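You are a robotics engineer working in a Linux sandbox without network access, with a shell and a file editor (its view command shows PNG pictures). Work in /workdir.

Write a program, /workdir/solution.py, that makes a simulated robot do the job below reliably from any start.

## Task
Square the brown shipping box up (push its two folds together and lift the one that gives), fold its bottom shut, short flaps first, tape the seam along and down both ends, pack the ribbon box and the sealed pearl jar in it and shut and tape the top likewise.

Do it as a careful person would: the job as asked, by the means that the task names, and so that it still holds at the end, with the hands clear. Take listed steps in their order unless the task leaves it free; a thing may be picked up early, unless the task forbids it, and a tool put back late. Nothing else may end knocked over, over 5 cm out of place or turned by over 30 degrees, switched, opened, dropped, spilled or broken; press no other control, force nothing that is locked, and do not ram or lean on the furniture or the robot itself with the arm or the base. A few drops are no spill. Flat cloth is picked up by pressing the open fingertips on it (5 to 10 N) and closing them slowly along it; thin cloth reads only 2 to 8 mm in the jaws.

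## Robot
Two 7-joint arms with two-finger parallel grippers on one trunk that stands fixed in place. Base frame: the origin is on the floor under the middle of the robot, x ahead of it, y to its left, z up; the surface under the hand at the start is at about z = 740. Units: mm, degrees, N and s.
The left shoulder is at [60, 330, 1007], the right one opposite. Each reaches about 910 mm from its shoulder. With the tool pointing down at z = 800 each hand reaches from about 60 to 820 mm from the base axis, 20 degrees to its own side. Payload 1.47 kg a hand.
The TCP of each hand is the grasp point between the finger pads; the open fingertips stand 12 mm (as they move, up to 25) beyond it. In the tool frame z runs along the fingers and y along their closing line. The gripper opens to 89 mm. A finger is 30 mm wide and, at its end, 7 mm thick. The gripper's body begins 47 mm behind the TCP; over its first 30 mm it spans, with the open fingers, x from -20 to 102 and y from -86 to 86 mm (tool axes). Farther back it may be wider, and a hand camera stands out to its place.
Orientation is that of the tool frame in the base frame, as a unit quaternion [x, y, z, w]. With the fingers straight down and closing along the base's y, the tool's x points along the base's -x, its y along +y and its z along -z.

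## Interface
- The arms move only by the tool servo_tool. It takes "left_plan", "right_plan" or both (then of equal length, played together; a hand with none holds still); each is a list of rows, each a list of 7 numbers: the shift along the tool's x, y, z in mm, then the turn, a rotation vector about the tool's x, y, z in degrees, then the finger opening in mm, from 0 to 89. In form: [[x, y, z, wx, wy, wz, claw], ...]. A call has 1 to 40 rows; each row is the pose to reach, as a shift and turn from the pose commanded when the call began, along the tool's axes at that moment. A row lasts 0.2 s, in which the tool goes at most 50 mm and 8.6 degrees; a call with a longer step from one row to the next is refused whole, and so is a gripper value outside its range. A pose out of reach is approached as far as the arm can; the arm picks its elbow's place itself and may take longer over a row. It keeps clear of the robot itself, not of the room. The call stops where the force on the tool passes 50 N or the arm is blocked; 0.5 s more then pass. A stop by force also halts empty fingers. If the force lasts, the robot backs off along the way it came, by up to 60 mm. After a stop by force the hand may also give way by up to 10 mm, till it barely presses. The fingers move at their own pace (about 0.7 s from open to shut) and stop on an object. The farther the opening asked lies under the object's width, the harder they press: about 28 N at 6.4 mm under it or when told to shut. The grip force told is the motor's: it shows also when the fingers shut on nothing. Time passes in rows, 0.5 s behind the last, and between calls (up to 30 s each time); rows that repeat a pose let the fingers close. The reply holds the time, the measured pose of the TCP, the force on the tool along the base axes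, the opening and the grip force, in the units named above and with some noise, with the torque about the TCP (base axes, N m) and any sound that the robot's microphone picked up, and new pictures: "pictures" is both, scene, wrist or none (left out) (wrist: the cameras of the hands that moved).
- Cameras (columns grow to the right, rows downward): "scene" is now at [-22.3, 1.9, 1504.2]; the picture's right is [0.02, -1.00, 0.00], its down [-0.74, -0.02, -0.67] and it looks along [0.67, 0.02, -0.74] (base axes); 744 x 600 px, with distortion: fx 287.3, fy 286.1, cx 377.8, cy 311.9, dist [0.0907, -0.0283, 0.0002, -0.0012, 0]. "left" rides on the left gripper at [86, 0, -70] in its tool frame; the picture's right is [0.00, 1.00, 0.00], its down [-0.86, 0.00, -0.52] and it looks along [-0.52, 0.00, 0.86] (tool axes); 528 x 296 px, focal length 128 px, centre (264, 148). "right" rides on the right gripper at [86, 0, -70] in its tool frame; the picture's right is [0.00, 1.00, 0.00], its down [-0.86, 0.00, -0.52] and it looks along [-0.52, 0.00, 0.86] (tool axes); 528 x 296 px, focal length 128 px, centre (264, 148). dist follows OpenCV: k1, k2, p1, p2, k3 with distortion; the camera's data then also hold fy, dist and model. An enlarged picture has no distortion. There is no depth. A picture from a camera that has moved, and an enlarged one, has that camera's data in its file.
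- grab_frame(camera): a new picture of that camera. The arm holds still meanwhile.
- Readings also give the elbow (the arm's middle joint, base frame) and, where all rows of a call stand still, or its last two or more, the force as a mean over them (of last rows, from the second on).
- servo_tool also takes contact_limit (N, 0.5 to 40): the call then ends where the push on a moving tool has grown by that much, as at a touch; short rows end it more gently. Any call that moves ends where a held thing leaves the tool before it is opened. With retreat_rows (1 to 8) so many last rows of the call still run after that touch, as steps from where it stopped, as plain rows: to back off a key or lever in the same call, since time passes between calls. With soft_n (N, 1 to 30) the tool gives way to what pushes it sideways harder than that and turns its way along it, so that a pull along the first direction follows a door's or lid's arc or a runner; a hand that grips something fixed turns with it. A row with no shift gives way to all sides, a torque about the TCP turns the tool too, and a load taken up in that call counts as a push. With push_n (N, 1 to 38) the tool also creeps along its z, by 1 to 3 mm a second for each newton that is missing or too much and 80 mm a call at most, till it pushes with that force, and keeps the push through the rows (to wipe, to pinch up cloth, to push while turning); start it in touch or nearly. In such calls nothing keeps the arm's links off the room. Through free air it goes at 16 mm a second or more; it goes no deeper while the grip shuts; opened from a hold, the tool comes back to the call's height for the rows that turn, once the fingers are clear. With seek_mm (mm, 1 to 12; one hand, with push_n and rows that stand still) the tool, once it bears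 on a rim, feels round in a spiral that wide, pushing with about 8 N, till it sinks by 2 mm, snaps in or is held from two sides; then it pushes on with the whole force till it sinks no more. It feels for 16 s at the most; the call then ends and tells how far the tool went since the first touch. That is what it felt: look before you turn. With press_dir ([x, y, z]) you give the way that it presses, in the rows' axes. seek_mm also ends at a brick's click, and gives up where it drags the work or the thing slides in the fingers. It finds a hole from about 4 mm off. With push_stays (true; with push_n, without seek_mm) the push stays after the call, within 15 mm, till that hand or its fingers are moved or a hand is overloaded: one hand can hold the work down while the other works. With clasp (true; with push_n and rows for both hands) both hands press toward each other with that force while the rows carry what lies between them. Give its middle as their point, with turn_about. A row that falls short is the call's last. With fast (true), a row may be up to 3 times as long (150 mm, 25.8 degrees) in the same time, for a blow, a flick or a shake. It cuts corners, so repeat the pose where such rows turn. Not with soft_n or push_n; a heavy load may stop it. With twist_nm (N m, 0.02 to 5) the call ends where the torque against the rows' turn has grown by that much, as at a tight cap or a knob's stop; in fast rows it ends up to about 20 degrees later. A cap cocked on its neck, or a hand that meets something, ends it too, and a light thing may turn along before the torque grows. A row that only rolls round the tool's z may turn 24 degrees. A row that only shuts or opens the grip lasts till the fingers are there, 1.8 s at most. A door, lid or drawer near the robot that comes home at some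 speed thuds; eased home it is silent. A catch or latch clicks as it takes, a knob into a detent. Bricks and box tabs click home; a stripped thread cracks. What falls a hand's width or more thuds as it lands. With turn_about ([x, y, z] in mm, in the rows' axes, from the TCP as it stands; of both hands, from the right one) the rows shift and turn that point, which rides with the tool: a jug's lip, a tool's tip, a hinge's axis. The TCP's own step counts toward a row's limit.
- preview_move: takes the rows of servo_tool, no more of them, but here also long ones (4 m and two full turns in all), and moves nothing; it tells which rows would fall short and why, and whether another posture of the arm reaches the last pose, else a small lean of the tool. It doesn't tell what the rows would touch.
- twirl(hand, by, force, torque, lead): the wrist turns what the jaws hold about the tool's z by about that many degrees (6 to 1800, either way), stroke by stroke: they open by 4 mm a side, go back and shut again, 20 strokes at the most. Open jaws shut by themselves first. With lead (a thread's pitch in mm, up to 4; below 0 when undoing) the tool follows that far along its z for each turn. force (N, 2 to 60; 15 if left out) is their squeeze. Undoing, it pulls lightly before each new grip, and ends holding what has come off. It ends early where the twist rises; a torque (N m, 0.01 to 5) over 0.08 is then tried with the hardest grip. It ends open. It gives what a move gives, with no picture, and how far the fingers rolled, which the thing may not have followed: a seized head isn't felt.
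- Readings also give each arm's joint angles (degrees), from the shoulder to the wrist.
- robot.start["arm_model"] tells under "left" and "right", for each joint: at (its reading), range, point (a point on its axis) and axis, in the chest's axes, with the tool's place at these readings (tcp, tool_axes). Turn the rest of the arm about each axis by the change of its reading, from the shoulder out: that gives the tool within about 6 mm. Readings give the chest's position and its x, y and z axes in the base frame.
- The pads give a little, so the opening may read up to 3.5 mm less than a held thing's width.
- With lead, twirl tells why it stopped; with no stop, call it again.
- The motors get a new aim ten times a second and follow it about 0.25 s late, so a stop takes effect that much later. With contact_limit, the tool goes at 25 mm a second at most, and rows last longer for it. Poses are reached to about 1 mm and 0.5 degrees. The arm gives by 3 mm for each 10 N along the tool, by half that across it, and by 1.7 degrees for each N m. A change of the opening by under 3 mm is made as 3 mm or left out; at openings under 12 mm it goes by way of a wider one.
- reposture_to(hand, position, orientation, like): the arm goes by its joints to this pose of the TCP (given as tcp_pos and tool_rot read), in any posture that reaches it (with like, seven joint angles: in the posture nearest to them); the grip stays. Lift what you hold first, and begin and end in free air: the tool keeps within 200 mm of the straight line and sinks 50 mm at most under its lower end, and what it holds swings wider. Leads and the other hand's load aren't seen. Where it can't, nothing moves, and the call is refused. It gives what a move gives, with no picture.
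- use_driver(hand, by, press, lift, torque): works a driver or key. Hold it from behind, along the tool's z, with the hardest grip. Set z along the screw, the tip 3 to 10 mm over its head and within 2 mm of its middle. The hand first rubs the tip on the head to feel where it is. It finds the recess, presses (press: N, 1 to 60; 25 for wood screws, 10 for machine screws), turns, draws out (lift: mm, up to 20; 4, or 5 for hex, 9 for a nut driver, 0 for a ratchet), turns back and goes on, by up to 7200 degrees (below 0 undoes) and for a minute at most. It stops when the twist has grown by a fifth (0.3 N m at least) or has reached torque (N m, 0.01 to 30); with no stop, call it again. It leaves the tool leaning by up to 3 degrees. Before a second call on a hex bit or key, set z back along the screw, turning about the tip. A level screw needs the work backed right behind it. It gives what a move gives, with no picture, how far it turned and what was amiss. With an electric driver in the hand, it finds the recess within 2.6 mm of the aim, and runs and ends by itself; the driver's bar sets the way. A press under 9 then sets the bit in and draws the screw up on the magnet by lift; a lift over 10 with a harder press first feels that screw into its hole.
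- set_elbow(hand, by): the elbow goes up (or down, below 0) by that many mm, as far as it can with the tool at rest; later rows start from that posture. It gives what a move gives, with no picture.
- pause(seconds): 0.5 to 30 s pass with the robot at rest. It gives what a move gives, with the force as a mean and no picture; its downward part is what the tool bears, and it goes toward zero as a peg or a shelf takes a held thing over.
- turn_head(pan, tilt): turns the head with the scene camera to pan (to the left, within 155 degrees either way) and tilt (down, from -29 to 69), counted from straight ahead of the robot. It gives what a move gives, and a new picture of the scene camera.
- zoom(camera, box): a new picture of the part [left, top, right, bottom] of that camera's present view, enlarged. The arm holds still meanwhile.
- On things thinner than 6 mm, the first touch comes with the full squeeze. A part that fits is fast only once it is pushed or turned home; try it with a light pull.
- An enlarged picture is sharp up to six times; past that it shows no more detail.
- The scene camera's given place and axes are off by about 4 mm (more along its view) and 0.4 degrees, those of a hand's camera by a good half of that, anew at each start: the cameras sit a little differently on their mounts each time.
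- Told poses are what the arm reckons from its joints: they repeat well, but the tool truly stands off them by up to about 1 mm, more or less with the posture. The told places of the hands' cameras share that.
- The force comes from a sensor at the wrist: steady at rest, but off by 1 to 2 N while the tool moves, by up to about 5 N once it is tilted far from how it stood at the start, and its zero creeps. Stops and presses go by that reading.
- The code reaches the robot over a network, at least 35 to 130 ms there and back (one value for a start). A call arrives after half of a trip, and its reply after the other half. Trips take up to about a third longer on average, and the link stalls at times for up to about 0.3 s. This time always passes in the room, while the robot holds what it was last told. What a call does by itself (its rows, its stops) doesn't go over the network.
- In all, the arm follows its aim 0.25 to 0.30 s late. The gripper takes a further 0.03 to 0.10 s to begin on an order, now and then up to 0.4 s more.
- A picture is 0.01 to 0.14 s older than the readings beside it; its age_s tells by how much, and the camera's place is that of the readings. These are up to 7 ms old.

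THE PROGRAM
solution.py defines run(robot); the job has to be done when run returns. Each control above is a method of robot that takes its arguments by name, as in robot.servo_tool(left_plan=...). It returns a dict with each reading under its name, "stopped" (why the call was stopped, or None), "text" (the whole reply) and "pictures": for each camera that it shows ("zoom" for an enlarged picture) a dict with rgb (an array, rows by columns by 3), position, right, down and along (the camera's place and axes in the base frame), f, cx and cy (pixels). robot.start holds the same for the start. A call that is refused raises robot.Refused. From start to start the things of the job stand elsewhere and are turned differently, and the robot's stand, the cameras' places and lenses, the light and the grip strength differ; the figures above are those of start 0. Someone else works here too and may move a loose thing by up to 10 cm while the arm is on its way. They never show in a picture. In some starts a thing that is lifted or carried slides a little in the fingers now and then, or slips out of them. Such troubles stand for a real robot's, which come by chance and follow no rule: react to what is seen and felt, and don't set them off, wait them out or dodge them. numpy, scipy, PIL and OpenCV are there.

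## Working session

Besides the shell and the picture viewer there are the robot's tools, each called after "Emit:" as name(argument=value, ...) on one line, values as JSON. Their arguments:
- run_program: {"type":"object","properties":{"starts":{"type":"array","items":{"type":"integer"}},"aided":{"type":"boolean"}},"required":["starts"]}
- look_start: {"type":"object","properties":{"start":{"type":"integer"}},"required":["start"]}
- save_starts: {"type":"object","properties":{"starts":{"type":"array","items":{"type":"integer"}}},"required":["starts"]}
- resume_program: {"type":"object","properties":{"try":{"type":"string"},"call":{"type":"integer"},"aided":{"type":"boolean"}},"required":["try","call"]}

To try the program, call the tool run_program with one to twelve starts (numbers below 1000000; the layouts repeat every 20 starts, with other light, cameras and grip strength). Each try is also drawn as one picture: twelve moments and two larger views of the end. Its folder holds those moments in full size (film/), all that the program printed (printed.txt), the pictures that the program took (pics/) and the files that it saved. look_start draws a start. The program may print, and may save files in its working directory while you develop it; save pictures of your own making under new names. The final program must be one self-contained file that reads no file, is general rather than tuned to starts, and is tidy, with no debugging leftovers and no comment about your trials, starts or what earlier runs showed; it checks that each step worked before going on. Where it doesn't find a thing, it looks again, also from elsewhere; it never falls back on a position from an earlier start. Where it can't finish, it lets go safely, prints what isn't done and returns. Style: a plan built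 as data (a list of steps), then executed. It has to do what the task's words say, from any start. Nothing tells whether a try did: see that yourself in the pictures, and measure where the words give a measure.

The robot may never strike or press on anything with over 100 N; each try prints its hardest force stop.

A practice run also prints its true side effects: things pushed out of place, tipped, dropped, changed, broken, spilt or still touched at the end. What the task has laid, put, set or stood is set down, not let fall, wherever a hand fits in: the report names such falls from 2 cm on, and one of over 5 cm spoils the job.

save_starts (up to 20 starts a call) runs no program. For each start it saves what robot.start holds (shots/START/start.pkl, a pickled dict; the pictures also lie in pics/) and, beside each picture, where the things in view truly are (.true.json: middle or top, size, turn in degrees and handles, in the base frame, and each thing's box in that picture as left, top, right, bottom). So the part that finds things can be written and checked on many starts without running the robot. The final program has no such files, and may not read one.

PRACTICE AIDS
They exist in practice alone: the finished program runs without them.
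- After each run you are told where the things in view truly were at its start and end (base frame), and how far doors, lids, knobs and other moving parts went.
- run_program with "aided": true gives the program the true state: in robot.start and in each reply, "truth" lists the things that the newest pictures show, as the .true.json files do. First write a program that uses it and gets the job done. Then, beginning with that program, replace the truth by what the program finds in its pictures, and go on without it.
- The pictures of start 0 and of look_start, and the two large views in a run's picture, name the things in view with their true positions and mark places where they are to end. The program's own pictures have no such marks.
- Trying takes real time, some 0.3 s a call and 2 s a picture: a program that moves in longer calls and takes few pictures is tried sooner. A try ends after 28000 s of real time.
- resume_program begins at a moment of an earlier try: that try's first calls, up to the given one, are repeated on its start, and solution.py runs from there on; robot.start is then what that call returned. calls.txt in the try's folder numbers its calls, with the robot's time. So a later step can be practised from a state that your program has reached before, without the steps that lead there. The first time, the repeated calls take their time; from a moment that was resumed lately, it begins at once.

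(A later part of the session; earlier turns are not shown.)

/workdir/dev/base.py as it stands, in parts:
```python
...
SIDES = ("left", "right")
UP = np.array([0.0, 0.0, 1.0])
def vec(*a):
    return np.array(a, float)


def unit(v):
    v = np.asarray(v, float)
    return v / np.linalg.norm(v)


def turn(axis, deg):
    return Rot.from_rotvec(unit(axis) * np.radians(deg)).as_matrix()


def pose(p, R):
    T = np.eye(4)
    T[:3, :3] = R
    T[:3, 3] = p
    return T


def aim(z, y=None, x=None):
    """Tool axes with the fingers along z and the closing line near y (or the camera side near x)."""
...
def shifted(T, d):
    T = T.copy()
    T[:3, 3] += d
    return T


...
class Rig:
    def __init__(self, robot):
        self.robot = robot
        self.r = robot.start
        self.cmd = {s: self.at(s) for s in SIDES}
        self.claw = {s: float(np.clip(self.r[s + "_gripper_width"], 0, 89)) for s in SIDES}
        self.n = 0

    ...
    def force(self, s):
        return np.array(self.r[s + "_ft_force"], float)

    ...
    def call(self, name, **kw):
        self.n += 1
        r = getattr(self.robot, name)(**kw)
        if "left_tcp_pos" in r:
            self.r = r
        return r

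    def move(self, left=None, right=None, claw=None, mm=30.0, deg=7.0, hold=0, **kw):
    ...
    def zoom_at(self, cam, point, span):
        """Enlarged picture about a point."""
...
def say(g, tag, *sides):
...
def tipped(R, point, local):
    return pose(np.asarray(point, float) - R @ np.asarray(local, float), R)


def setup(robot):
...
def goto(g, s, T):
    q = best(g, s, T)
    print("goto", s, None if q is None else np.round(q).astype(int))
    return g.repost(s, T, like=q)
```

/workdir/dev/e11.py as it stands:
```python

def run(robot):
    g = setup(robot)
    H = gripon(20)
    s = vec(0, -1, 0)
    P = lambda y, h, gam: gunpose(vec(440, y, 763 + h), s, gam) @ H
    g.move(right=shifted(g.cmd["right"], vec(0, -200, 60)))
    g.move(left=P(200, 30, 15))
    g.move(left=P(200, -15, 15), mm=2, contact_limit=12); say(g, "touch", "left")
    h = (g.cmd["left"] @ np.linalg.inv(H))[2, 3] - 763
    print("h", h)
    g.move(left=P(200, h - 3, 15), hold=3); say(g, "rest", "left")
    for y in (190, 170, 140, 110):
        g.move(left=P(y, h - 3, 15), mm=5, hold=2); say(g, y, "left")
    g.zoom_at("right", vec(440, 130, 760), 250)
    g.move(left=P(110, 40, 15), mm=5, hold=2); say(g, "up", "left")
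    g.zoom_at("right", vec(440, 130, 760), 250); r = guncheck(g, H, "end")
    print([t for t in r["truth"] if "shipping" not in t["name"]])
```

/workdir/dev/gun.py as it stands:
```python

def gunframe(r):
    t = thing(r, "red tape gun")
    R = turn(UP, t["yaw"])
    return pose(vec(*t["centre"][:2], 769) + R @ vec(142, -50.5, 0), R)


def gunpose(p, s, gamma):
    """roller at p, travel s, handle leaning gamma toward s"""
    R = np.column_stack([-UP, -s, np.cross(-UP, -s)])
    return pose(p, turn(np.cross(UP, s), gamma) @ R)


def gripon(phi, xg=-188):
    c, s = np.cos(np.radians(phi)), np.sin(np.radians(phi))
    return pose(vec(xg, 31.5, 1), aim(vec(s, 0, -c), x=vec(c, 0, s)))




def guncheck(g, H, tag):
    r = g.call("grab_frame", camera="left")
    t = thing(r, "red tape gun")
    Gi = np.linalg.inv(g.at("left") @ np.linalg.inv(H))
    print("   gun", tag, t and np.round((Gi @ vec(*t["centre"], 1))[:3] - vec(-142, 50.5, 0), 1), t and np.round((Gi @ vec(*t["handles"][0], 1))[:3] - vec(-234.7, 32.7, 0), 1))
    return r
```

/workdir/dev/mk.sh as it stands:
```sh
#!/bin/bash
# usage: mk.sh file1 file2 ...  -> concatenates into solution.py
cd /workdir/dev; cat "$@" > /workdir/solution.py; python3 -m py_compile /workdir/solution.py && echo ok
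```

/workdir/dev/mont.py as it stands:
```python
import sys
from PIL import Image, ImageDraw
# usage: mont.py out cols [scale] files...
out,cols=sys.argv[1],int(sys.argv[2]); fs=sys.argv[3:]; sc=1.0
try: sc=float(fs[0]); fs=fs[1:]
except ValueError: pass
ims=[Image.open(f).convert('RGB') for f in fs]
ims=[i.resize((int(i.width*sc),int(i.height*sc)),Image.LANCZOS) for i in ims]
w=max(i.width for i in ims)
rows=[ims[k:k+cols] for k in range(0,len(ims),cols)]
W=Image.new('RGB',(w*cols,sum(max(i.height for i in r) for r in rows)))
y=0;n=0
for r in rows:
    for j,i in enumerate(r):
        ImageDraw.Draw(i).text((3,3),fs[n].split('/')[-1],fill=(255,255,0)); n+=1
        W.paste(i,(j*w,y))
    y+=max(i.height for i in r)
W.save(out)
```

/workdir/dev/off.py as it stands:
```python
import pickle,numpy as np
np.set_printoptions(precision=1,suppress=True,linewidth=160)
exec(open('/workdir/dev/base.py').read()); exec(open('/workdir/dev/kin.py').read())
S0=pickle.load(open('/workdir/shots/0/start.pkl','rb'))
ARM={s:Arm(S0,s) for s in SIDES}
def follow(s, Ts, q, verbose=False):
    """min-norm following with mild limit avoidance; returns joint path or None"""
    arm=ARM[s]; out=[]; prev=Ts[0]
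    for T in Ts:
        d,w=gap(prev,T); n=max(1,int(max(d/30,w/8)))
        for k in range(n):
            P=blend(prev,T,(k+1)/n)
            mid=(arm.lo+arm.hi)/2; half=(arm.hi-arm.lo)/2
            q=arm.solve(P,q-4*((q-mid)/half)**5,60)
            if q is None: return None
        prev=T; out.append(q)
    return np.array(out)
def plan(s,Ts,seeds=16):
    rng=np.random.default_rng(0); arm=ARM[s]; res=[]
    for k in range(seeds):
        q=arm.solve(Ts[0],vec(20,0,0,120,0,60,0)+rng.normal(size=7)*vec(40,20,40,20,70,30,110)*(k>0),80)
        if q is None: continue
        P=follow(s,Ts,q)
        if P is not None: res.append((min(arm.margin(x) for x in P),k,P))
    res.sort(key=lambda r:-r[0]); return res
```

View /workdir/pics/m.png

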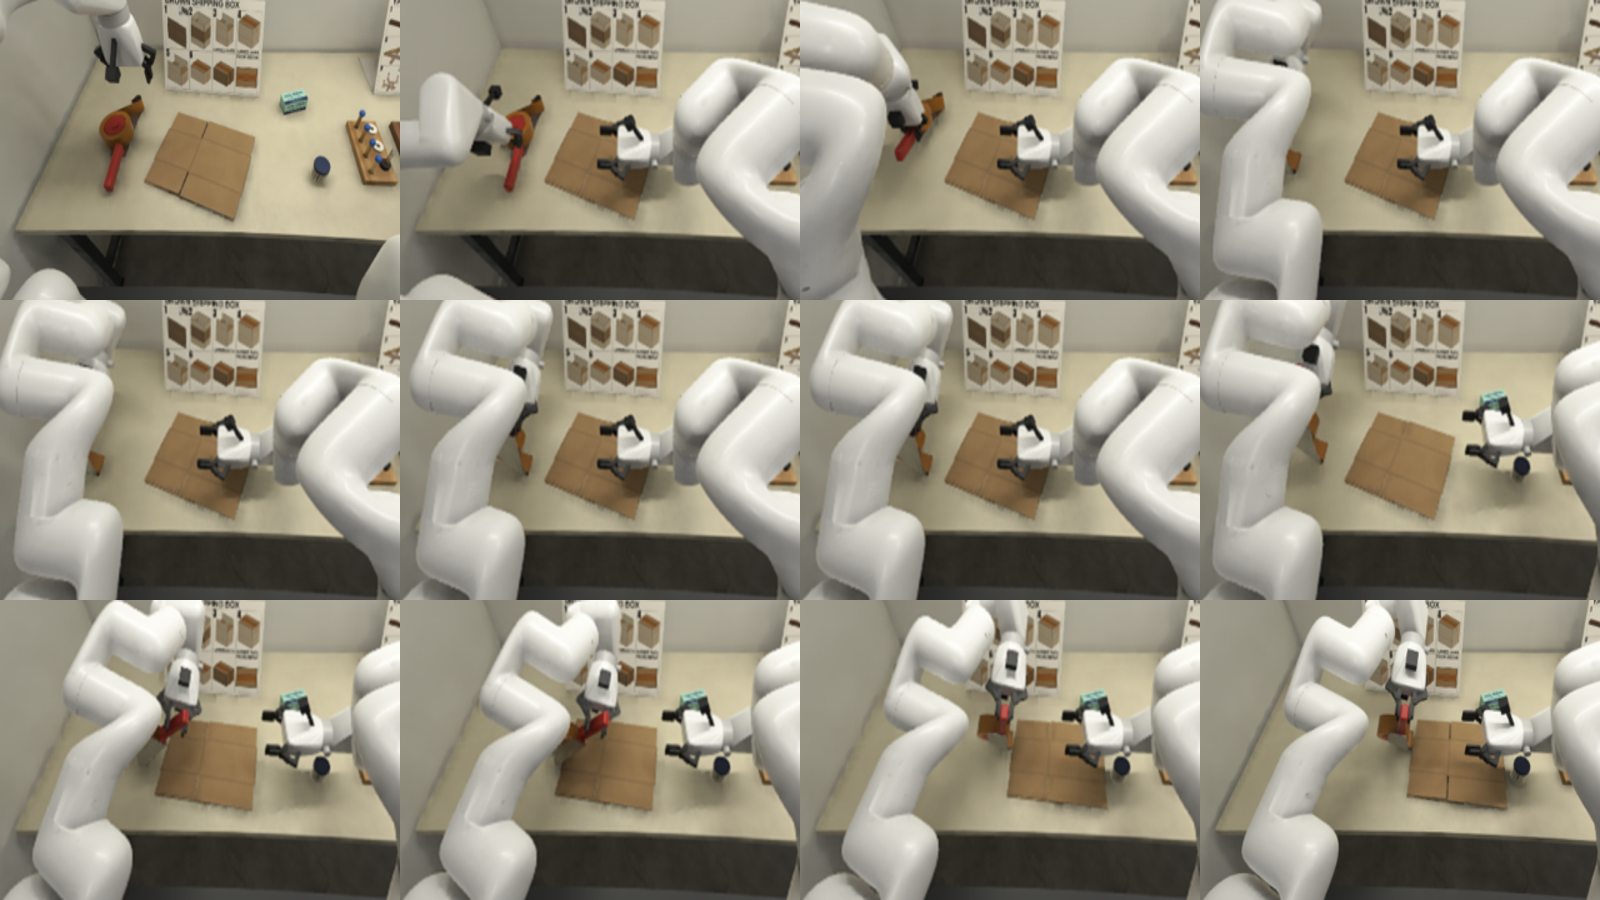

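```bash
cd /workdir/dev; sed -i 's|self.claw = {s: float(np.clip(self.r\[s + "_gripper_width"\], 0, 89)) for s in SIDES}|self.claw = {s: float(np.clip(self.r[s + "_gripper_width"], 0, 89)) * (self.r[s + "_grasp_force"] < 10) for s in SIDES}|' base.py; grep -n "self.claw = " base.py; ./mk.sh base.py kin.py gun.py e11.py
```

```text
65:        self.claw = {s: float(np.clip(self.r[s + "_gripper_width"], 0, 89)) * (self.r[s + "_grasp_force"] < 10) for s in SIDES}
ok
```

Emit:
resume_program(try="014_start0", call=24, aided=true)

```text
start 0: the program ran to its end; ended at 61 s after 12 calls; force stops 0; side effects: tape gun is still touched; picture: runs/016_start0/film.png
truly, at the start (base frame, mm): ribbon box middle [693.0, -241.0, 764.0], turned -74.0 degrees; brown shipping box inside top [450.0, 205.0, 813.0], turned -107.0 degrees; sealed pearl jar middle [437.0, -292.0, 771.0], turned 25.0 degrees; red tape gun middle [521.0, 445.0, 769.0], turned 2.0 degrees; brown shipping box left wall middle [511.0, 218.0, 748.0], turned to 2.0 degrees (shut 90.0, open 0.0); upper foot middle [500.0, -615.0, 753.0], turned -2.0 degrees; swift spindle middle [465.0, -517.0, 790.0], turned 90.0 degrees; brown shipping box left bottom flap middle [423.0, 245.0, 748.0], turned to 0.0 degrees (shut 90.0, open 0.0); brown shipping box left top flap middle [599.0, 190.0, 748.0], turned to 0.0 degrees (shut 90.0, open 0.0); bearing ring middle [525.0, -517.0, 768.0], turned 90.0 degrees; yarn peg middle [445.0, -465.0, 789.0], turned 90.0 degrees; yarn peg middle [495.0, -465.0, 789.0], turned 90.0 degrees; brown shipping box front bottom flap middle [410.0, 218.0, 742.0], turned to 0.0 degrees (shut 90.0, open 0.0); brown shipping box front top flap middle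 [594.0, 160.0, 742.0], turned to 0.0 degrees (shut 90.0, open 0.0); yarn peg middle [545.0, -465.0, 789.0], turned 90.0 degrees; bearing ring middle [585.0, -517.0, 768.0], turned 90.0 degrees
truly, at the end (base frame, mm): ribbon box middle [693.0, -241.0, 764.0], turned -74.0 degrees; brown shipping box inside top [450.0, 205.0, 813.0], turned -107.0 degrees; sealed pearl jar middle [437.0, -292.0, 771.0], turned 25.0 degrees; red tape gun middle [441.0, 120.0, 954.0], turned 81.0 degrees; brown shipping box back wall middle [460.0, 55.0, 751.0], turned to 178.0 degrees (shut 90.0, open 0.0); brown shipping box back bottom flap middle [368.0, 84.0, 751.0], turned to 0.0 degrees (shut 90.0, open 0.0); brown shipping box back top flap middle [552.0, 27.0, 751.0], turned to 0.0 degrees (shut 90.0, open 0.0); brown shipping box front bottom flap middle [410.0, 218.0, 742.0], turned to 0.0 degrees (shut 90.0, open 0.0); brown shipping box left wall middle [511.0, 218.0, 748.0], turned to 2.0 degrees (shut 90.0, open 0.0); brown shipping box left bottom flap middle [423.0, 245.0, 748.0], turned to 0.4 degrees (shut 90.0, open 0.0); brown shipping box front top flap middle [594.0, 160.0, 742.0], turned to -0.0 degrees (shut 90.0, open 0.0); brown shipping box left top flap middle [599.0, 190.0, 748.0], turned to 0.0 degrees (shut 90.0, open 0.0); leaflet middle [839.0, 103.0, 873.0], turned -94.0 degrees
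truly, parts that move: brown shipping box left wall turns from 90 (shut) to 0 (open) degrees: 2 at the start, 2 to 2 on the way, 2 at the end; brown shipping box left bottom flap turns from 90 (shut) to 0 (open) degrees: 0 at the start, 0 to 0.4 on the way, 0.4 at the end; brown shipping box left top flap turns from 90 (shut) to 0 (open) degrees: 0 at the start, 0 to 0 on the way, 0 at the end; brown shipping box front bottom flap turns from 90 (shut) to 0 (open) degrees: 0 at the start, 0 to 0 on the way, 0 at the end; brown shipping box front top flap turns from 90 (shut) to 0 (open) degrees: 0 at the start, 0 to 0 on the way, -0 at the end; brown shipping box back wall turns from 90 (shut) to 0 (open) degrees: 178 at the start, 178 to 178 on the way, 178 at the end; brown shipping box back bottom flap turns from 90 (shut) to 0 (open) degrees: 0 at the start, 0 to 0 on the way, 0 at the end; brown shipping box back top flap turns from 90 (shut) to 0 (open) degrees: 0 at the start, 0 to 0 on the way, 0 at the end
[3] touch t=49.3 stop=stopped in row 20 (left hand): the force on the tool changed by as muc
    left p=[441.2, 181.3, 952.1] dcmd=[0. 0. 0.] F=[0.2, 0.0, -3.3] M=[-0.15, -0.04, 0.01] w=22.1 gf=27.4 q=[ 27  53 -22  58  21 142  18]
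h -0.6100596647432894
[4] rest t=50.6 stop=None
    left p=[441.4, 181.9, 952.1] dcmd=[0.4 0.1 3. ] F=[0.3, -0.7, 4.1] M=[-0.15, 0.0, 0.0] w=22.1 gf=27.8 q=[ 26  53 -22  58  21 142  18]
[5] 190 t=52.0 stop=None
    left p=[440.6, 172.7, 952.1] dcmd=[-0.4  0.9  3. ] F=[0.5, 1.4, 4.9] M=[0.23, -0.03, 0.04] w=22.1 gf=27.4 q=[ 27  54 -22  57  22 143  20]
[6] 170 t=53.8 stop=None
    left p=[440.4, 152.5, 952.8] dcmd=[-0.6  0.7  3.7] F=[0.5, 1.5, 8.0] M=[0.34, 0.01, 0.03] w=22.1 gf=27.8 q=[ 28  56 -22  54  25 144  23]
[7] 140 t=56.0 stop=None
    left p=[440.7, 122.5, 952.9] dcmd=[-0.3  0.7  3.8] F=[0.5, 1.1, 7.1] M=[0.22, 0.01, 0.03] w=22.1 gf=27.9 q=[ 28  59 -20  47  29 146  29]
[8] 110 t=58.2 stop=None
    left p=[440.9, 92.5, 952.9] dcmd=[-0.1  0.7  3.8] F=[0.2, 1.2, 6.7] M=[0.24, 0.06, 0.03] w=22.1 gf=27.8 q=[ 27  64 -18  38  35 149  37]
[10] up t=61.0 stop=None
    left p=[441.7, 91.9, 992.9] dcmd=[0.7 0.1 0.2] F=[0.5, 0.1, -3.8] M=[-0.16, -0.03, 0.03] w=22.1 gf=28.2 q=[ 24  65 -14  29  40 154  44]
   gun end [-1.2 -1.7  0.6] [-2.1 -1.7 -4. ]
[{'name': 'red tape gun', 'centre': [441.0, 120.0, 954.0], 'size': [307.0, 125.0, 58.0], 'yaw': 81.0, 'tilt': 88, 'foot_top_z': [789.0, 1120.0], 'handles': [[437.0, 79.0, 1040.0]]}, {'name': 'leaflet', 'centre': [839.0, 103.0, 873.0], 'size': [420.0, 193.0, 265.0], 'yaw': -94.0, 'tilt': 0, 'foot_top_z': [740.0, 1005.0]}]
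```

```bash
cd /workdir; python3 dev/mont.py pics/m.png 2 runs/016_start0/pics/*zoom.png
```

```text
(no output)
```

View /workdir/pics/m.png

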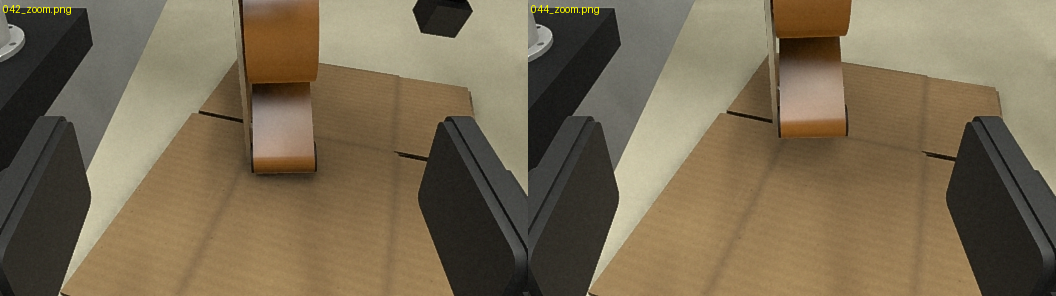

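```bash
cd /workdir; ls -t pics | head -40; ls runs/002_start0/pics runs/003_start0/pics runs/004_start0/pics | grep png | tr '\n' ' '
```

```text
m.png
all1.png
all0.png
000_left.png 000_right.png 000_scene.png 001_zoom.png 002_zoom.png 003_zoom.png 004_zoom.png 005_zoom.png 006_zoom.png 000_left.png 000_right.png 000_scene.png 001_left.png 002_zoom.png 003_left.png 004_zoom.png 007_left.png 007_scene.png 008_zoom.png 000_left.png 000_right.png 000_scene.png 003_zoom.png 005_zoom.png 009_zoom.png 011_zoom.png 
```

```bash
cd /workdir; python3 dev/mont.py pics/m.png 3 runs/003_start0/pics/00[248]_zoom.png runs/004_start0/pics/*zoom.png
```

```text
(no output)
```

View /workdir/pics/m.png

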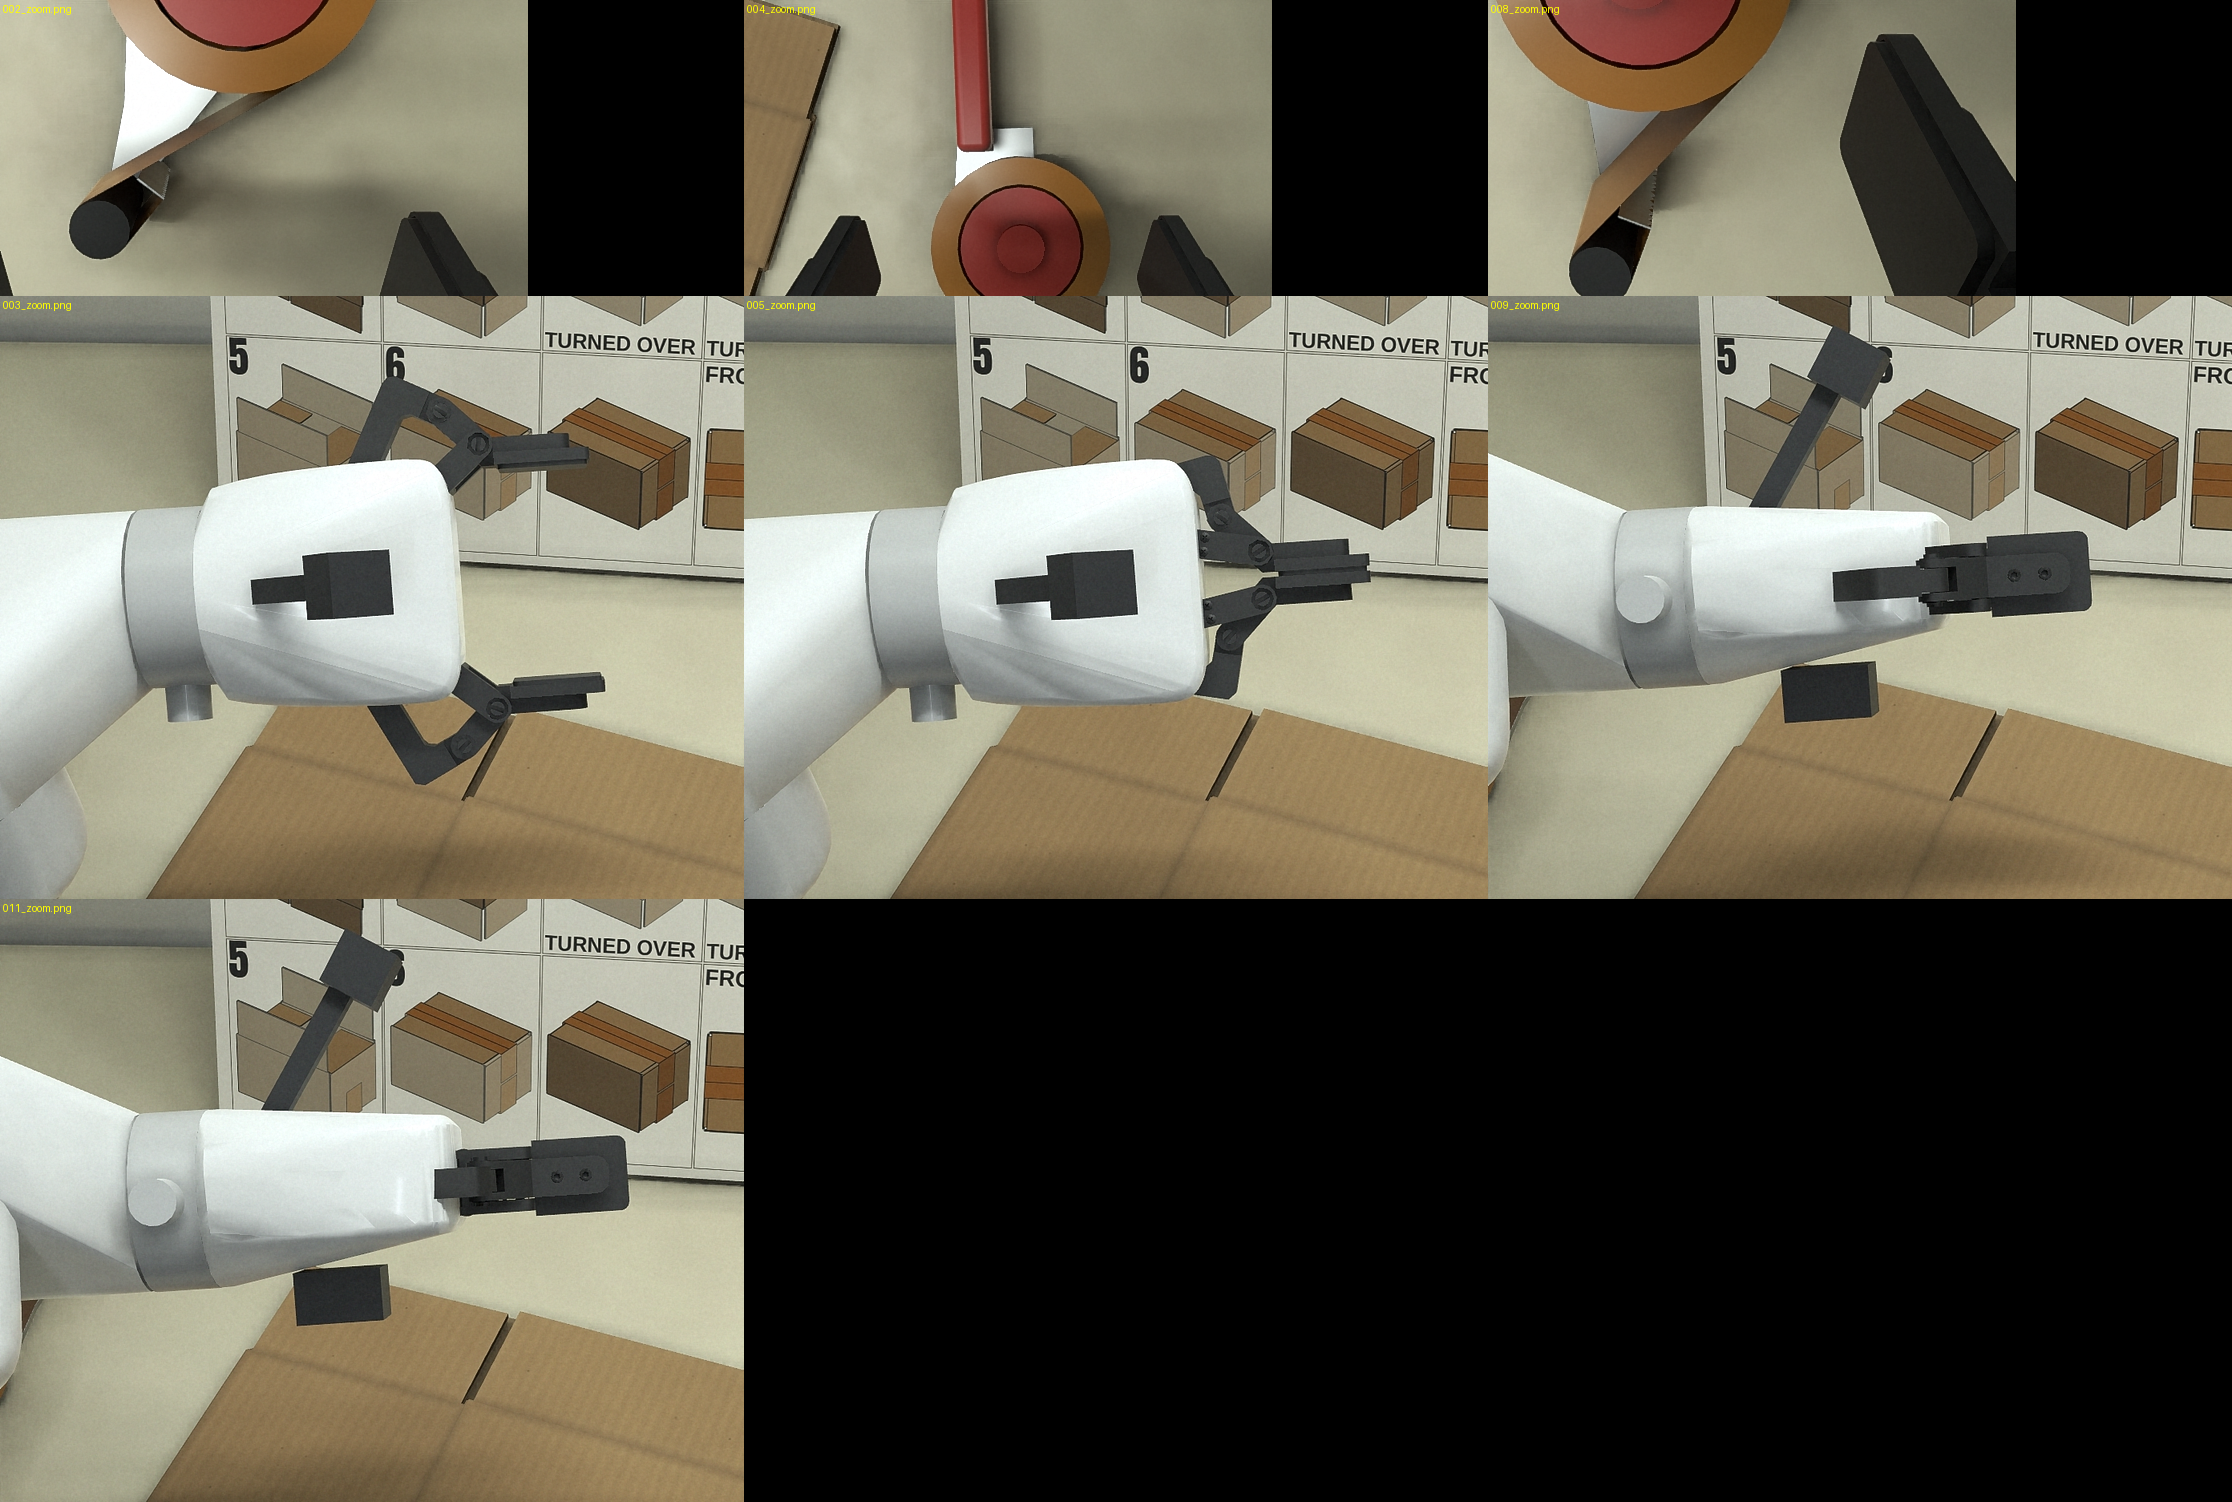

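```bash
cd /workdir/dev; cat > box.py <<'E'


def boxframe(r):
    """Centre of the walls and axes (u, v, w) from the truth."""
    T = {t["name"].replace("brown shipping box", "").strip(): t for t in r["truth"] if "shipping" in t["name"]}
    return T


def showbox(g, tag=""):
    r = g.call("grab_frame", camera="scene"); g.scene = r["pictures"]["scene"]
    T = boxframe(r)
    print(f"[{g.n}] {tag}", {"".join(w[0] for w in k.split()): t["now"] for k, t in T.items() if "now" in t},
          {k or "f": [int(x) for x in t.get("centre", t.get("top"))] + [t.get("yaw"), t.get("tilt")] for k, t in T.items() if "flap" not in k})
    for t in r["truth"]:
        if "tape" in t["name"] and "gun" not in t["name"]:
            print("   ", t)
    return T


def claspose(c, axis, half, lean, tau=30):
    """Two tools that touch the walls at c -+ half*axis; lean is the direction that the wrists rise in."""
    out = {}
    for s, d in (("left", axis), ("right", -axis)):
        R = aim(d * np.cos(np.radians(tau)) - lean * np.sin(np.radians(tau)), x=lean)
        out[s] = tipped(R, c - half * d, (15, 0, 21))
    return out
E
cat > e12.py <<'E'

def run(robot):
    g = setup(robot)
    a = np.radians(-107); u = vec(np.cos(a), np.sin(a), 0); v = np.cross(UP, u)
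    c = vec(492, 160, 818)
    g.move(left=[shifted(g.cmd["left"], -25 * u + 30 * UP), shifted(g.cmd["left"], -45 * u + 120 * UP)], right=shifted(g.cmd["right"], 10 * u + 30 * UP))
    lean = unit(UP + v)
    P = lambda half: claspose(c, u, half, lean)
    g.move(left=shifted(P(140)["left"], 60 * UP), right=shifted(P(140)["right"], 60 * UP), claw={"left": 60, "right": 60}); say(g, "pre")
    lean = unit(UP + v)
    g.move(**P(125)); say(g, "near")
    showbox(g)
    g.move(**P(108), mm=4, hold=2); say(g, 108)
    for half in (104, 101, 98, 95):
        g.move(**P(half), mm=2, hold=2); print(half, g.force("left") @ u, g.force("right") @ u)
        if g.force("right") @ u > 5: break
    showbox(g)
    base = dict(g.cmd)
    c2 = vec(420, 100, 740 + 70 + 61)
    def at(p, roll, yaw):
        M = pose(p, turn(UP, yaw) @ turn(u, roll)) @ pose(-c, np.eye(3))
        return {s: M @ base[s] for s in SIDES}
    def run_(keys, **kw):
        W = [at(*k) for k in keys]
        return g.move(left=[w["left"] for w in W], right=[w["right"] for w in W], **kw)
    top = vec(440, 110, 915)
    run_([(c + 30 * UP, 0, 0), (top, -10, 17)], mm=12, deg=4); say(g, "up"); showbox(g)
    run_([(top, -k, 17) for k in range(10, 91, 10)], mm=20, deg=5); say(g, "rolled"); showbox(g)
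    run_([(c2 + 15 * UP, -90, 17)], mm=10)
    run_([(c2 - 10 * UP, -90, 17)], mm=2, contact_limit=2); say(g, "down"); showbox(g)
    Y = vec(0, 1, 0)
    g.move(left=shifted(g.cmd["left"], 40 * Y), right=shifted(g.cmd["right"], -40 * Y), mm=5, hold=2); showbox(g)
    g.zoom_at("scene", c2, 400)
E
./mk.sh base.py kin.py box.py e12.py; cd ..; python3 - <<'E'
exec(open('dev/off.py').read())
a = np.radians(-107); u = vec(np.cos(a), np.sin(a), 0); v = np.cross(UP, u)
print(turn(u,-90)@v, turn(u,-90)@unit(UP+v))
E
```

```text
ok
[ 0. -0. -1.] [ 0.7 -0.2 -0.7]
```

Emit:
resume_program(try="011_start0", call=36, aided=true)

```text
start 0: the program ran to its end; ended at 82 s after 18 calls; force stops 0; side effects: none; picture: runs/017_start0/film.png
truly, at the start (base frame, mm): ribbon box middle [693.0, -241.0, 764.0], turned -74.0 degrees; brown shipping box inside top [450.0, 205.0, 813.0], turned -107.0 degrees; sealed pearl jar middle [437.0, -292.0, 771.0], turned 25.0 degrees; red tape gun middle [521.0, 445.0, 769.0], turned 2.0 degrees; brown shipping box left wall middle [511.0, 218.0, 748.0], turned to 2.0 degrees (shut 90.0, open 0.0); upper foot middle [500.0, -615.0, 753.0], turned -2.0 degrees; swift spindle middle [465.0, -517.0, 790.0], turned 90.0 degrees; brown shipping box left bottom flap middle [423.0, 245.0, 748.0], turned to 0.0 degrees (shut 90.0, open 0.0); brown shipping box left top flap middle [599.0, 190.0, 748.0], turned to 0.0 degrees (shut 90.0, open 0.0); bearing ring middle [525.0, -517.0, 768.0], turned 90.0 degrees; yarn peg middle [445.0, -465.0, 789.0], turned 90.0 degrees; yarn peg middle [495.0, -465.0, 789.0], turned 90.0 degrees; brown shipping box front bottom flap middle [410.0, 218.0, 742.0], turned to 0.0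 degrees (shut 90.0, open 0.0); brown shipping box front top flap middle [594.0, 160.0, 742.0], turned to 0.0 degrees (shut 90.0, open 0.0); yarn peg middle [545.0, -465.0, 789.0], turned 90.0 degrees; bearing ring middle [585.0, -517.0, 768.0], turned 90.0 degrees
truly, at the end (base frame, mm): brown shipping box middle [359.0, 109.0, 871.0], turned -92.0 degrees; ribbon box middle [693.0, -241.0, 764.0], turned -74.0 degrees; brown shipping box inside top [431.0, 107.0, 926.0], turned -92.0 degrees; sealed pearl jar middle [437.0, -292.0, 771.0], turned 25.0 degrees; brown shipping box right wall middle [428.0, 5.0, 871.0], turned to 89.9 degrees (shut 90.0, open 0.0); brown shipping box left wall middle [434.0, 209.0, 871.0], turned to 89.9 degrees (shut 90.0, open 0.0); brown shipping box left bottom flap middle [434.0, 209.0, 964.0], turned to -0.0 degrees (shut 90.0, open 0.0); brown shipping box right bottom flap middle [428.0, 5.0, 964.0], turned to -0.0 degrees (shut 90.0, open 0.0); brown shipping box right top flap middle [427.0, 5.0, 779.0], turned to -0.0 degrees (shut 90.0, open 0.0); brown shipping box left top flap middle [434.0, 209.0, 779.0], turned to 0.0 degrees (shut 90.0, open 0.0); brown shipping box back wall middle [503.0, 105.0, 871.0], turned to 90.1 degrees (shut 90.0, open 0.0); brown shipping box back bottom flap middle [503.0, 105.0, 968.0], turned to 0.1 degrees (shut 90.0, open 0.0); brown shipping box front bottom flap middle [359.0, 109.0, 968.0], turned to 0.0 degrees (shut 90.0, open 0.0); brown shipping box front top flap middle [359.0, 109.0, 775.0], turned to 0.9 degrees (shut 90.0, open 0.0); brown shipping box back top flap middle [502.0, 105.0, 775.0], turned to 0.1 degrees (shut 90.0, open 0.0); red tape gun middle [523.0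, 449.0, 769.0], turned 1.0 degrees
truly, parts that move: brown shipping box left wall turns from 90 (shut) to 0 (open) degrees: 2 at the start, 2 to 135 on the way, 89.9 at the end; brown shipping box left bottom flap turns from 90 (shut) to 0 (open) degrees: 0 at the start, 0 to 0 on the way, -0 at the end; brown shipping box left top flap turns from 90 (shut) to 0 (open) degrees: 0 at the start, 0 to 0 on the way, 0 at the end; brown shipping box front bottom flap turns from 90 (shut) to 0 (open) degrees: 0 at the start, 0 to 0.1 on the way, 0 at the end; brown shipping box front top flap turns from 90 (shut) to 0 (open) degrees: 0 at the start, 0 to 1 on the way, 0.9 at the end; brown shipping box back wall turns from 90 (shut) to 0 (open) degrees: 178 at the start, 45 to 178 on the way, 90.1 at the end; brown shipping box right wall turns from 90 (shut) to 0 (open) degrees: 2 at the start, 2 to 135 on the way, 89.9 at the end; brown shipping box right top flap turns from 90 (shut) to 0 (open) degrees: -0 at the start, -0 to -0 on the way, -0 at the end
5, 0.06, -0.19] w=60.5 gf=0.8 q=[-31  25  17 115  44  97 -87]
    right p=[438.9, -19.7, 913.3] dcmd=[ 0.9 -3.  -0.3] F=[-0.1, -4.9, -0.7] M=[0.2, 0.0, -0.04] w=60.5 gf=0.4 q=[ 17  23  -5 118  70  87 -83]
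[10]  {'lw': 90.0, 'rw': 90.0, 'lbf': 0.0, 'rbf': -0.0, 'rtf': -0.0, 'ltf': 0.0, 'bw': 90.0, 'bbf': 0.1, 'btf': 0.1, 'fbf': 0.0, 'ftf': 0.0} {'f': [427, 110, 839, -90.0, 10], 'inside': [386, 110, 919, -90.0, None], 'left wall': [440, 212, 910, None, None], 'right wall': [440, 8, 910, None, None], 'back wall': [453, 110, 980, None, None]}
[11] rolled t=75.8 stop=stopped in row 17 (left hand): the arm was blocked (hand on something 
    left p=[438.8, 240.0, 916.6] dcmd=[0. 0. 0.] F=[1.5, 0.1, 0.0] M=[0.07, -0.11, -0.26] w=60.0 gf=0.7 q=[-28  47  10 106  56 121 -26]
    right p=[440.3, -19.6, 917.0] dcmd=[0. 0. 0.] F=[0.3, -2.1, -0.5] M=[0.05, 0.01, -0.16] w=60.0 gf=0.4 q=[  8  44   0 111  84 114 -28]
    the left wrist leant on something, up to 12 N
    stops so far: 1
[12]  {'rw': 87.9, 'lw': 87.9, 'lbf': -0.0, 'rbf': -0.0, 'rtf': -0.0, 'ltf': 0.0, 'bw': 92.1, 'bbf': 0.1, 'fbf': 0.0, 'btf': 0.1, 'ftf': 0.0} {'f': [369, 111, 871, -89.0, 78], 'inside': [428, 113, 939, -89.0, None], 'right wall': [441, 8, 888, None, None], 'left wall': [438, 212, 884, None, None], 'back wall': [510, 109, 900, None, None]}
[14] down t=79.0 stop=stopped in row 7 (left hand): the arm was blocked (hand on something o
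    left p=[438.7, 236.5, 908.2] dcmd=[0. 0. 0.] F=[1.8, -0.7, 0.1] M=[-0.01, -0.09, -0.26] w=60.0 gf=0.0 q=[-27  47  10 106  55 119 -27]
    right p=[425.9, -23.6, 893.5] dcmd=[0. 0. 0.] F=[0.1, -1.5, -0.1] M=[0.03, -0.01, -0.14] w=60.0 gf=0.2 q=[  8  47   0 112  83 114 -29]
    the left wrist leant on something, up to 49 N
    hardest press of base, trunk or arm so far: 55 N
    stops so far: 3
[15]  {'rw': 89.9, 'lw': 89.9, 'lbf': -0.0, 'rbf': -0.0, 'rtf': -0.0, 'ltf': 0.0, 'bw': 90.1, 'bbf': 0.1, 'fbf': 0.0, 'ftf': 0.9, 'btf': 0.1} {'f': [359, 109, 871, -92.0, 90], 'inside': [431, 107, 926, -92.0, None], 'right wall': [428, 5, 871, None, None], 'left wall': [434, 209, 871, None, None], 'back wall': [503, 105, 871, None, None]}
[17]  {'rw': 89.9, 'lw': 89.9, 'lbf': -0.0, 'rbf': -0.0, 'rtf': -0.0, 'ltf': 0.0, 'bw': 90.1, 'bbf': 0.1, 'fbf': 0.0, 'ftf': 0.9, 'btf': 0.1} {'f': [359, 109, 871, -92.0, 90], 'inside': [431, 107, 926, -92.0, None], 'right wall': [428, 5, 871, None, None], 'left wall': [434, 209, 871, None, None], 'back wall': [503, 105, 871, None, None]}
```

```bash
cd /workdir/dev; cat > e13.py <<'E'

def run(robot):
    g = setup(robot)
    a = np.radians(-92); u = vec(np.cos(a), np.sin(a), 0)
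    c = vec(431, 107, 929)
    def P(r, h, tilt=15):
        out = {}
        for s, d in (("left", u), ("right", -u)):
            R = aim(-UP * np.cos(np.radians(tilt)) + d * np.sin(np.radians(tilt)), x=-d)
            out[s] = tipped(R, c + (r - 102) * d + h * UP, (-15, 0, 24.4))
        return out
    g.move(left=shifted(g.cmd["left"], vec(0, 20, 130)), right=shifted(g.cmd["right"], vec(0, -20, 130)), claw={"left": 0, "right": 0})
    for s in SIDES:
        goto(g, s, P(-70, 110)[s])
    g.move(**P(-20, 50)); say(g, "pre"); showbox(g)
    for ang in (15, 40, 65, 90, 110, 130, 150):
        k = np.radians(ang)
        W = [P(50 * np.sin(x) - 2 * np.cos(x), 50 * np.cos(x) + 2 * np.sin(x)) for x in (k - .2, k)]
        g.move(left=[w["left"] for w in W], right=[w["right"] for w in W], mm=6, hold=3)
        print(ang, g.r["stopped"], np.round([g.force("left") @ u, g.force("left")[2], g.force("right") @ u, g.force("right")[2]], 2))
        T = showbox(g)
        if ang == 90 or np.linalg.norm(g.force("left")) > 8:
            g.zoom_at("scene", c, 350)
        if np.linalg.norm(g.force("left")) > 8: break
    g.move(**P(35, 110), mm=10); showbox(g)
    g.call("pause", seconds=20); showbox(g)
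    g.zoom_at("scene", c, 350)
E
sed -i 's|{k or "f": \[int(x) for x in t.get("centre", t.get("top"))\] + \[t.get("yaw"), t.get("tilt")\] for k, t in T.items() if "flap" not in k})|{k or "f": [int(x) for x in t.get("centre", t.get("top"))] + [t.get("yaw"), t.get("tilt")] for k, t in T.items() if k in ("", "inside")})|; s|for k, t in T.items() if "now" in t},|for k, t in T.items() if "now" in t and (abs(t["now"]) > .5) and k not in ("back wall", "right wall")},|' box.py
./mk.sh base.py kin.py box.py e13.py
```

```text
ok
```

Emit:
resume_program(try="017_start0", call=54, aided=true)

```text
start 0: the program ran to its end; ended at 130 s after 26 calls; force stops 0; side effects: order carton right is still touched; order carton left is still touched; order carton left bottom is still touched; order carton right bottom is still touched; picture: runs/018_start0/film.png
truly, at the start (base frame, mm): ribbon box middle [693.0, -241.0, 764.0], turned -74.0 degrees; brown shipping box inside top [450.0, 205.0, 813.0], turned -107.0 degrees; sealed pearl jar middle [437.0, -292.0, 771.0], turned 25.0 degrees; red tape gun middle [521.0, 445.0, 769.0], turned 2.0 degrees; brown shipping box left wall middle [511.0, 218.0, 748.0], turned to 2.0 degrees (shut 90.0, open 0.0); upper foot middle [500.0, -615.0, 753.0], turned -2.0 degrees; swift spindle middle [465.0, -517.0, 790.0], turned 90.0 degrees; brown shipping box left bottom flap middle [423.0, 245.0, 748.0], turned to 0.0 degrees (shut 90.0, open 0.0); brown shipping box left top flap middle [599.0, 190.0, 748.0], turned to 0.0 degrees (shut 90.0, open 0.0); bearing ring middle [525.0, -517.0, 768.0], turned 90.0 degrees; yarn peg middle [445.0, -465.0, 789.0], turned 90.0 degrees; yarn peg middle [495.0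, -465.0, 789.0], turned 90.0 degrees; brown shipping box front bottom flap middle [410.0, 218.0, 742.0], turned to 0.0 degrees (shut 90.0, open 0.0); brown shipping box front top flap middle [594.0, 160.0, 742.0], turned to 0.0 degrees (shut 90.0, open 0.0); yarn peg middle [545.0, -465.0, 789.0], turned 90.0 degrees; bearing ring middle [585.0, -517.0, 768.0], turned 90.0 degrees
truly, at the end (base frame, mm): brown shipping box middle [354.0, 111.0, 1004.0], turned -92.0 degrees; ribbon box middle [693.0, -241.0, 764.0], turned -74.0 degrees; brown shipping box inside top [427.0, 107.0, 1057.0], turned -92.0 degrees; sealed pearl jar middle [437.0, -292.0, 771.0], turned 25.0 degrees; brown shipping box left bottom flap middle [431.0, 201.0, 1025.0], turned to 165.1 degrees (shut 90.0, open 0.0); brown shipping box right bottom flap middle [422.0, 15.0, 1024.0], turned to 166.4 degrees (shut 90.0, open 0.0); brown shipping box left wall middle [430.0, 210.0, 1003.0], turned to 90.6 degrees (shut 90.0, open 0.0); brown shipping box right wall middle [422.0, 7.0, 1002.0], turned to 90.7 degrees (shut 90.0, open 0.0); brown shipping box back wall middle [498.0, 106.0, 1001.0], turned to 89.3 degrees (shut 90.0, open 0.0); brown shipping box front bottom flap middle [356.0, 110.0, 1100.0], turned to 0.0 degrees (shut 90.0, open 0.0); brown shipping box back bottom flap middle [500.0, 106.0, 1098.0], turned to 0.1 degrees (shut 90.0, open 0.0); brown shipping box left top flap middle [429.0, 211.0, 911.0], turned to 0.0 degrees (shut 90.0, open 0.0); brown shipping box right top flap middle [420.0, 7.0, 910.0], turned to -0.0 degrees (shut 90.0, open 0.0); brown shipping box front top flap middle [353.0, 111.0, 908.0], turned to 1.5 degrees (shut 90.0, open 0.0); red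 tape gun middle [523.0, 449.0, 769.0], turned 1.0 degrees
truly, parts that move: brown shipping box left wall turns from 90 (shut) to 0 (open) degrees: 2 at the start, 2 to 90.9 on the way, 90.6 at the end; brown shipping box left bottom flap turns from 90 (shut) to 0 (open) degrees: 0 at the start, 0 to 166.3 on the way, 165.1 at the end; brown shipping box left top flap turns from 90 (shut) to 0 (open) degrees: 0 at the start, 0 to 0 on the way, 0 at the end; brown shipping box front bottom flap turns from 90 (shut) to 0 (open) degrees: 0 at the start, 0 to 0 on the way, 0 at the end; brown shipping box front top flap turns from 90 (shut) to 0 (open) degrees: 0 at the start, -0.2 to 1.5 on the way, 1.5 at the end; brown shipping box right wall turns from 90 (shut) to 0 (open) degrees: 84.7 at the start, 84.7 to 90.9 on the way, 90.7 at the end; brown shipping box back wall turns from 90 (shut) to 0 (open) degrees: 95.3 at the start, 89.1 to 95.3 on the way, 89.3 at the end; brown shipping box right top flap turns from 90 (shut) to 0 (open) degrees: -0 at the start, -0 to -0 on the way, -0 at the end
goto left [ 16 -20 -17 122   9  78  86]
goto right [ 25 -14   2 120  15  68 114]
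[4] pre t=90.8 stop=None
    left p=[436.1, 250.1, 999.1] dcmd=[0.1 0.4 0.4] F=[0.1, -0.5, 0.5] M=[0.1, 0.0, 0.0] w=0.0 gf=21.0 q=[ 20 -19 -14 132  11  66  90]
    right p=[426.0, -35.4, 999.0] dcmd=[-0.   0.3  0.3] F=[0.3, -0.4, 0.2] M=[0.05, 0.03, 0.01] w=0.0 gf=21.1 q=[ 26  -8   8 123  15  57 118]
    hardest press of base, trunk or arm so far: 55 N
    stops so far: 3
[5]  {'lw': 89.9, 'ftf': 0.9} {'f': [359, 109, 871, -92.0, 90], 'inside': [431, 107, 926, -92.0, None]}
15 None [-4.11  0.4   4.69  0.2 ]
[7]  {'rbf': 12.7, 'lbf': 13.2, 'lw': 88.0, 'ftf': 1.0} {'f': [359, 112, 871, -92.0, 90], 'inside': [431, 110, 926, -92.0, None]}
40 None [-4.11  2.    4.56  1.6 ]
[9]  {'rbf': 37.1, 'lbf': 37.5, 'lw': 88.1, 'btf': 0.9, 'ftf': 0.7} {'f': [360, 112, 871, -92.0, 90], 'inside': [432, 110, 926, -92.0, None]}
65 None [-2.48  3.    3.75  2.5 ]
[11]  {'rbf': 61.4, 'lbf': 61.9, 'lw': 88.5, 'btf': 0.9, 'ftf': 0.7} {'f': [360, 112, 871, -92.0, 90], 'inside': [432, 110, 926, -92.0, None]}
90 None [-1.26  7.8   3.15  7.9 ]
[13]  {'lbf': 92.2, 'rbf': 92.2, 'lw': 88.5, 'btf': 1.8} {'f': [361, 112, 871, -92.0, 90], 'inside': [433, 110, 926, -92.0, None]}
110 None [ 1.77  6.1  -1.43  5.3 ]
[16]  {'rbf': 133.7, 'lbf': 132.5, 'lw': 88.5, 'btf': 0.9, 'ftf': 0.6} {'f': [360, 112, 871, -92.0, 90], 'inside': [432, 110, 926, -92.0, None]}
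130 None [ 3.16  2.9  -2.81  3.2 ]
[18]  {'lbf': 160.9, 'rbf': 161.7, 'lw': 88.5, 'ftf': 0.7, 'btf': 0.9} {'f': [360, 112, 871, -92.0, 90], 'inside': [432, 110, 926, -92.0, None]}
150 None [ 24.42  16.2  -23.56  11.3 ]
[20]  {'lbf': 166.3, 'rbf': 165.4, 'lw': 88.5, 'ftf': 0.7, 'btf': 0.9} {'f': [360, 112, 871, -92.0, 90], 'inside': [432, 110, 926, -92.0, None]}
[23]  {'lbf': 165.2, 'rbf': 166.4, 'lw': 90.6, 'ftf': 1.5} {'f': [354, 111, 1004, -92.0, 91], 'inside': [427, 107, 1057, -92.0, None]}
[25]  {'lbf': 165.1, 'rbf': 166.4, 'lw': 90.6, 'ftf': 1.5} {'f': [354, 111, 1004, -92.0, 91], 'inside': [427, 107, 1057, -92.0, None]}
```

```bash
cd /workdir; python3 dev/mont.py pics/m.png 3 0.7 runs/018_start0/pics/*zoom.png; ls runs/018_start0/pics | tr '\n' ' '
```

```text
069_zoom.json 069_zoom.png 076_scene.json 076_scene.png 078_scene.json 078_scene.png 080_scene.json 080_scene.png 082_scene.json 082_scene.png 084_scene.json 084_scene.png 085_zoom.json 085_zoom.png 087_scene.json 087_scene.png 089_scene.json 089_scene.png 091_scene.json 091_scene.png 092_zoom.json 092_zoom.png 094_scene.json 094_scene.png 097_scene.json 097_scene.png 098_zoom.json 098_zoom.png 
```

```bash
cd /workdir/dev; cat > e13.py <<'E'

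def run(robot):
    g = setup(robot)
    a = np.radians(-92); u = vec(np.cos(a), np.sin(a), 0)
    c = vec(431, 109, 929)
    def P(ang, rad=55, off=0, tilt=15):
        out = {}
        k = np.radians(ang)
        for s, d in (("left", u), ("right", -u)):
            R = aim(-UP * np.cos(np.radians(tilt)) + d * np.sin(np.radians(tilt)), x=-d)
            e, n = d * np.sin(k) + UP * np.cos(k), -d * np.cos(k) + UP * np.sin(k)
            T = tipped(R, c - 102 * d + rad * e, (0, 0, 24.4))
            low = min(n @ R @ vec(x, 0, 0) for x in (-15, 15))
            out[s] = shifted(T, (off + 2 - low) * n)
        return out
    def to(W, **kw):
        g.move(left=[w["left"] for w in W], right=[w["right"] for w in W], hold=3, **kw)
    prev = 0
    for ang in (10, 30, 60, 90, 115, 135):
        to([P(x) for x in np.linspace(prev, ang, 5)], mm=8)
        print(ang, g.r["stopped"], np.round([g.force("left") @ u, g.force("left")[2], g.force("right") @ u, g.force("right")[2]], 2))
        showbox(g)
        prev = max(ang - 60, -10)
        if ang == 135:
            to([P(110)], mm=8); print(110, np.round([g.force("left") @ u, g.force("left")[2], g.force("right") @ u, g.force("right")[2]], 2)); showbox(g)
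        to([P(x) for x in np.linspace(ang, prev, 4)[1:]], mm=10); showbox(g, "  free")
    g.move(left=shifted(g.cmd["left"], 60 * UP), right=shifted(g.cmd["right"], 60 * UP))
    g.call("pause", seconds=20); showbox(g)
    g.zoom_at("scene", c, 350)
E
./mk.sh base.py kin.py box.py e13.py
```

```text
ok
```

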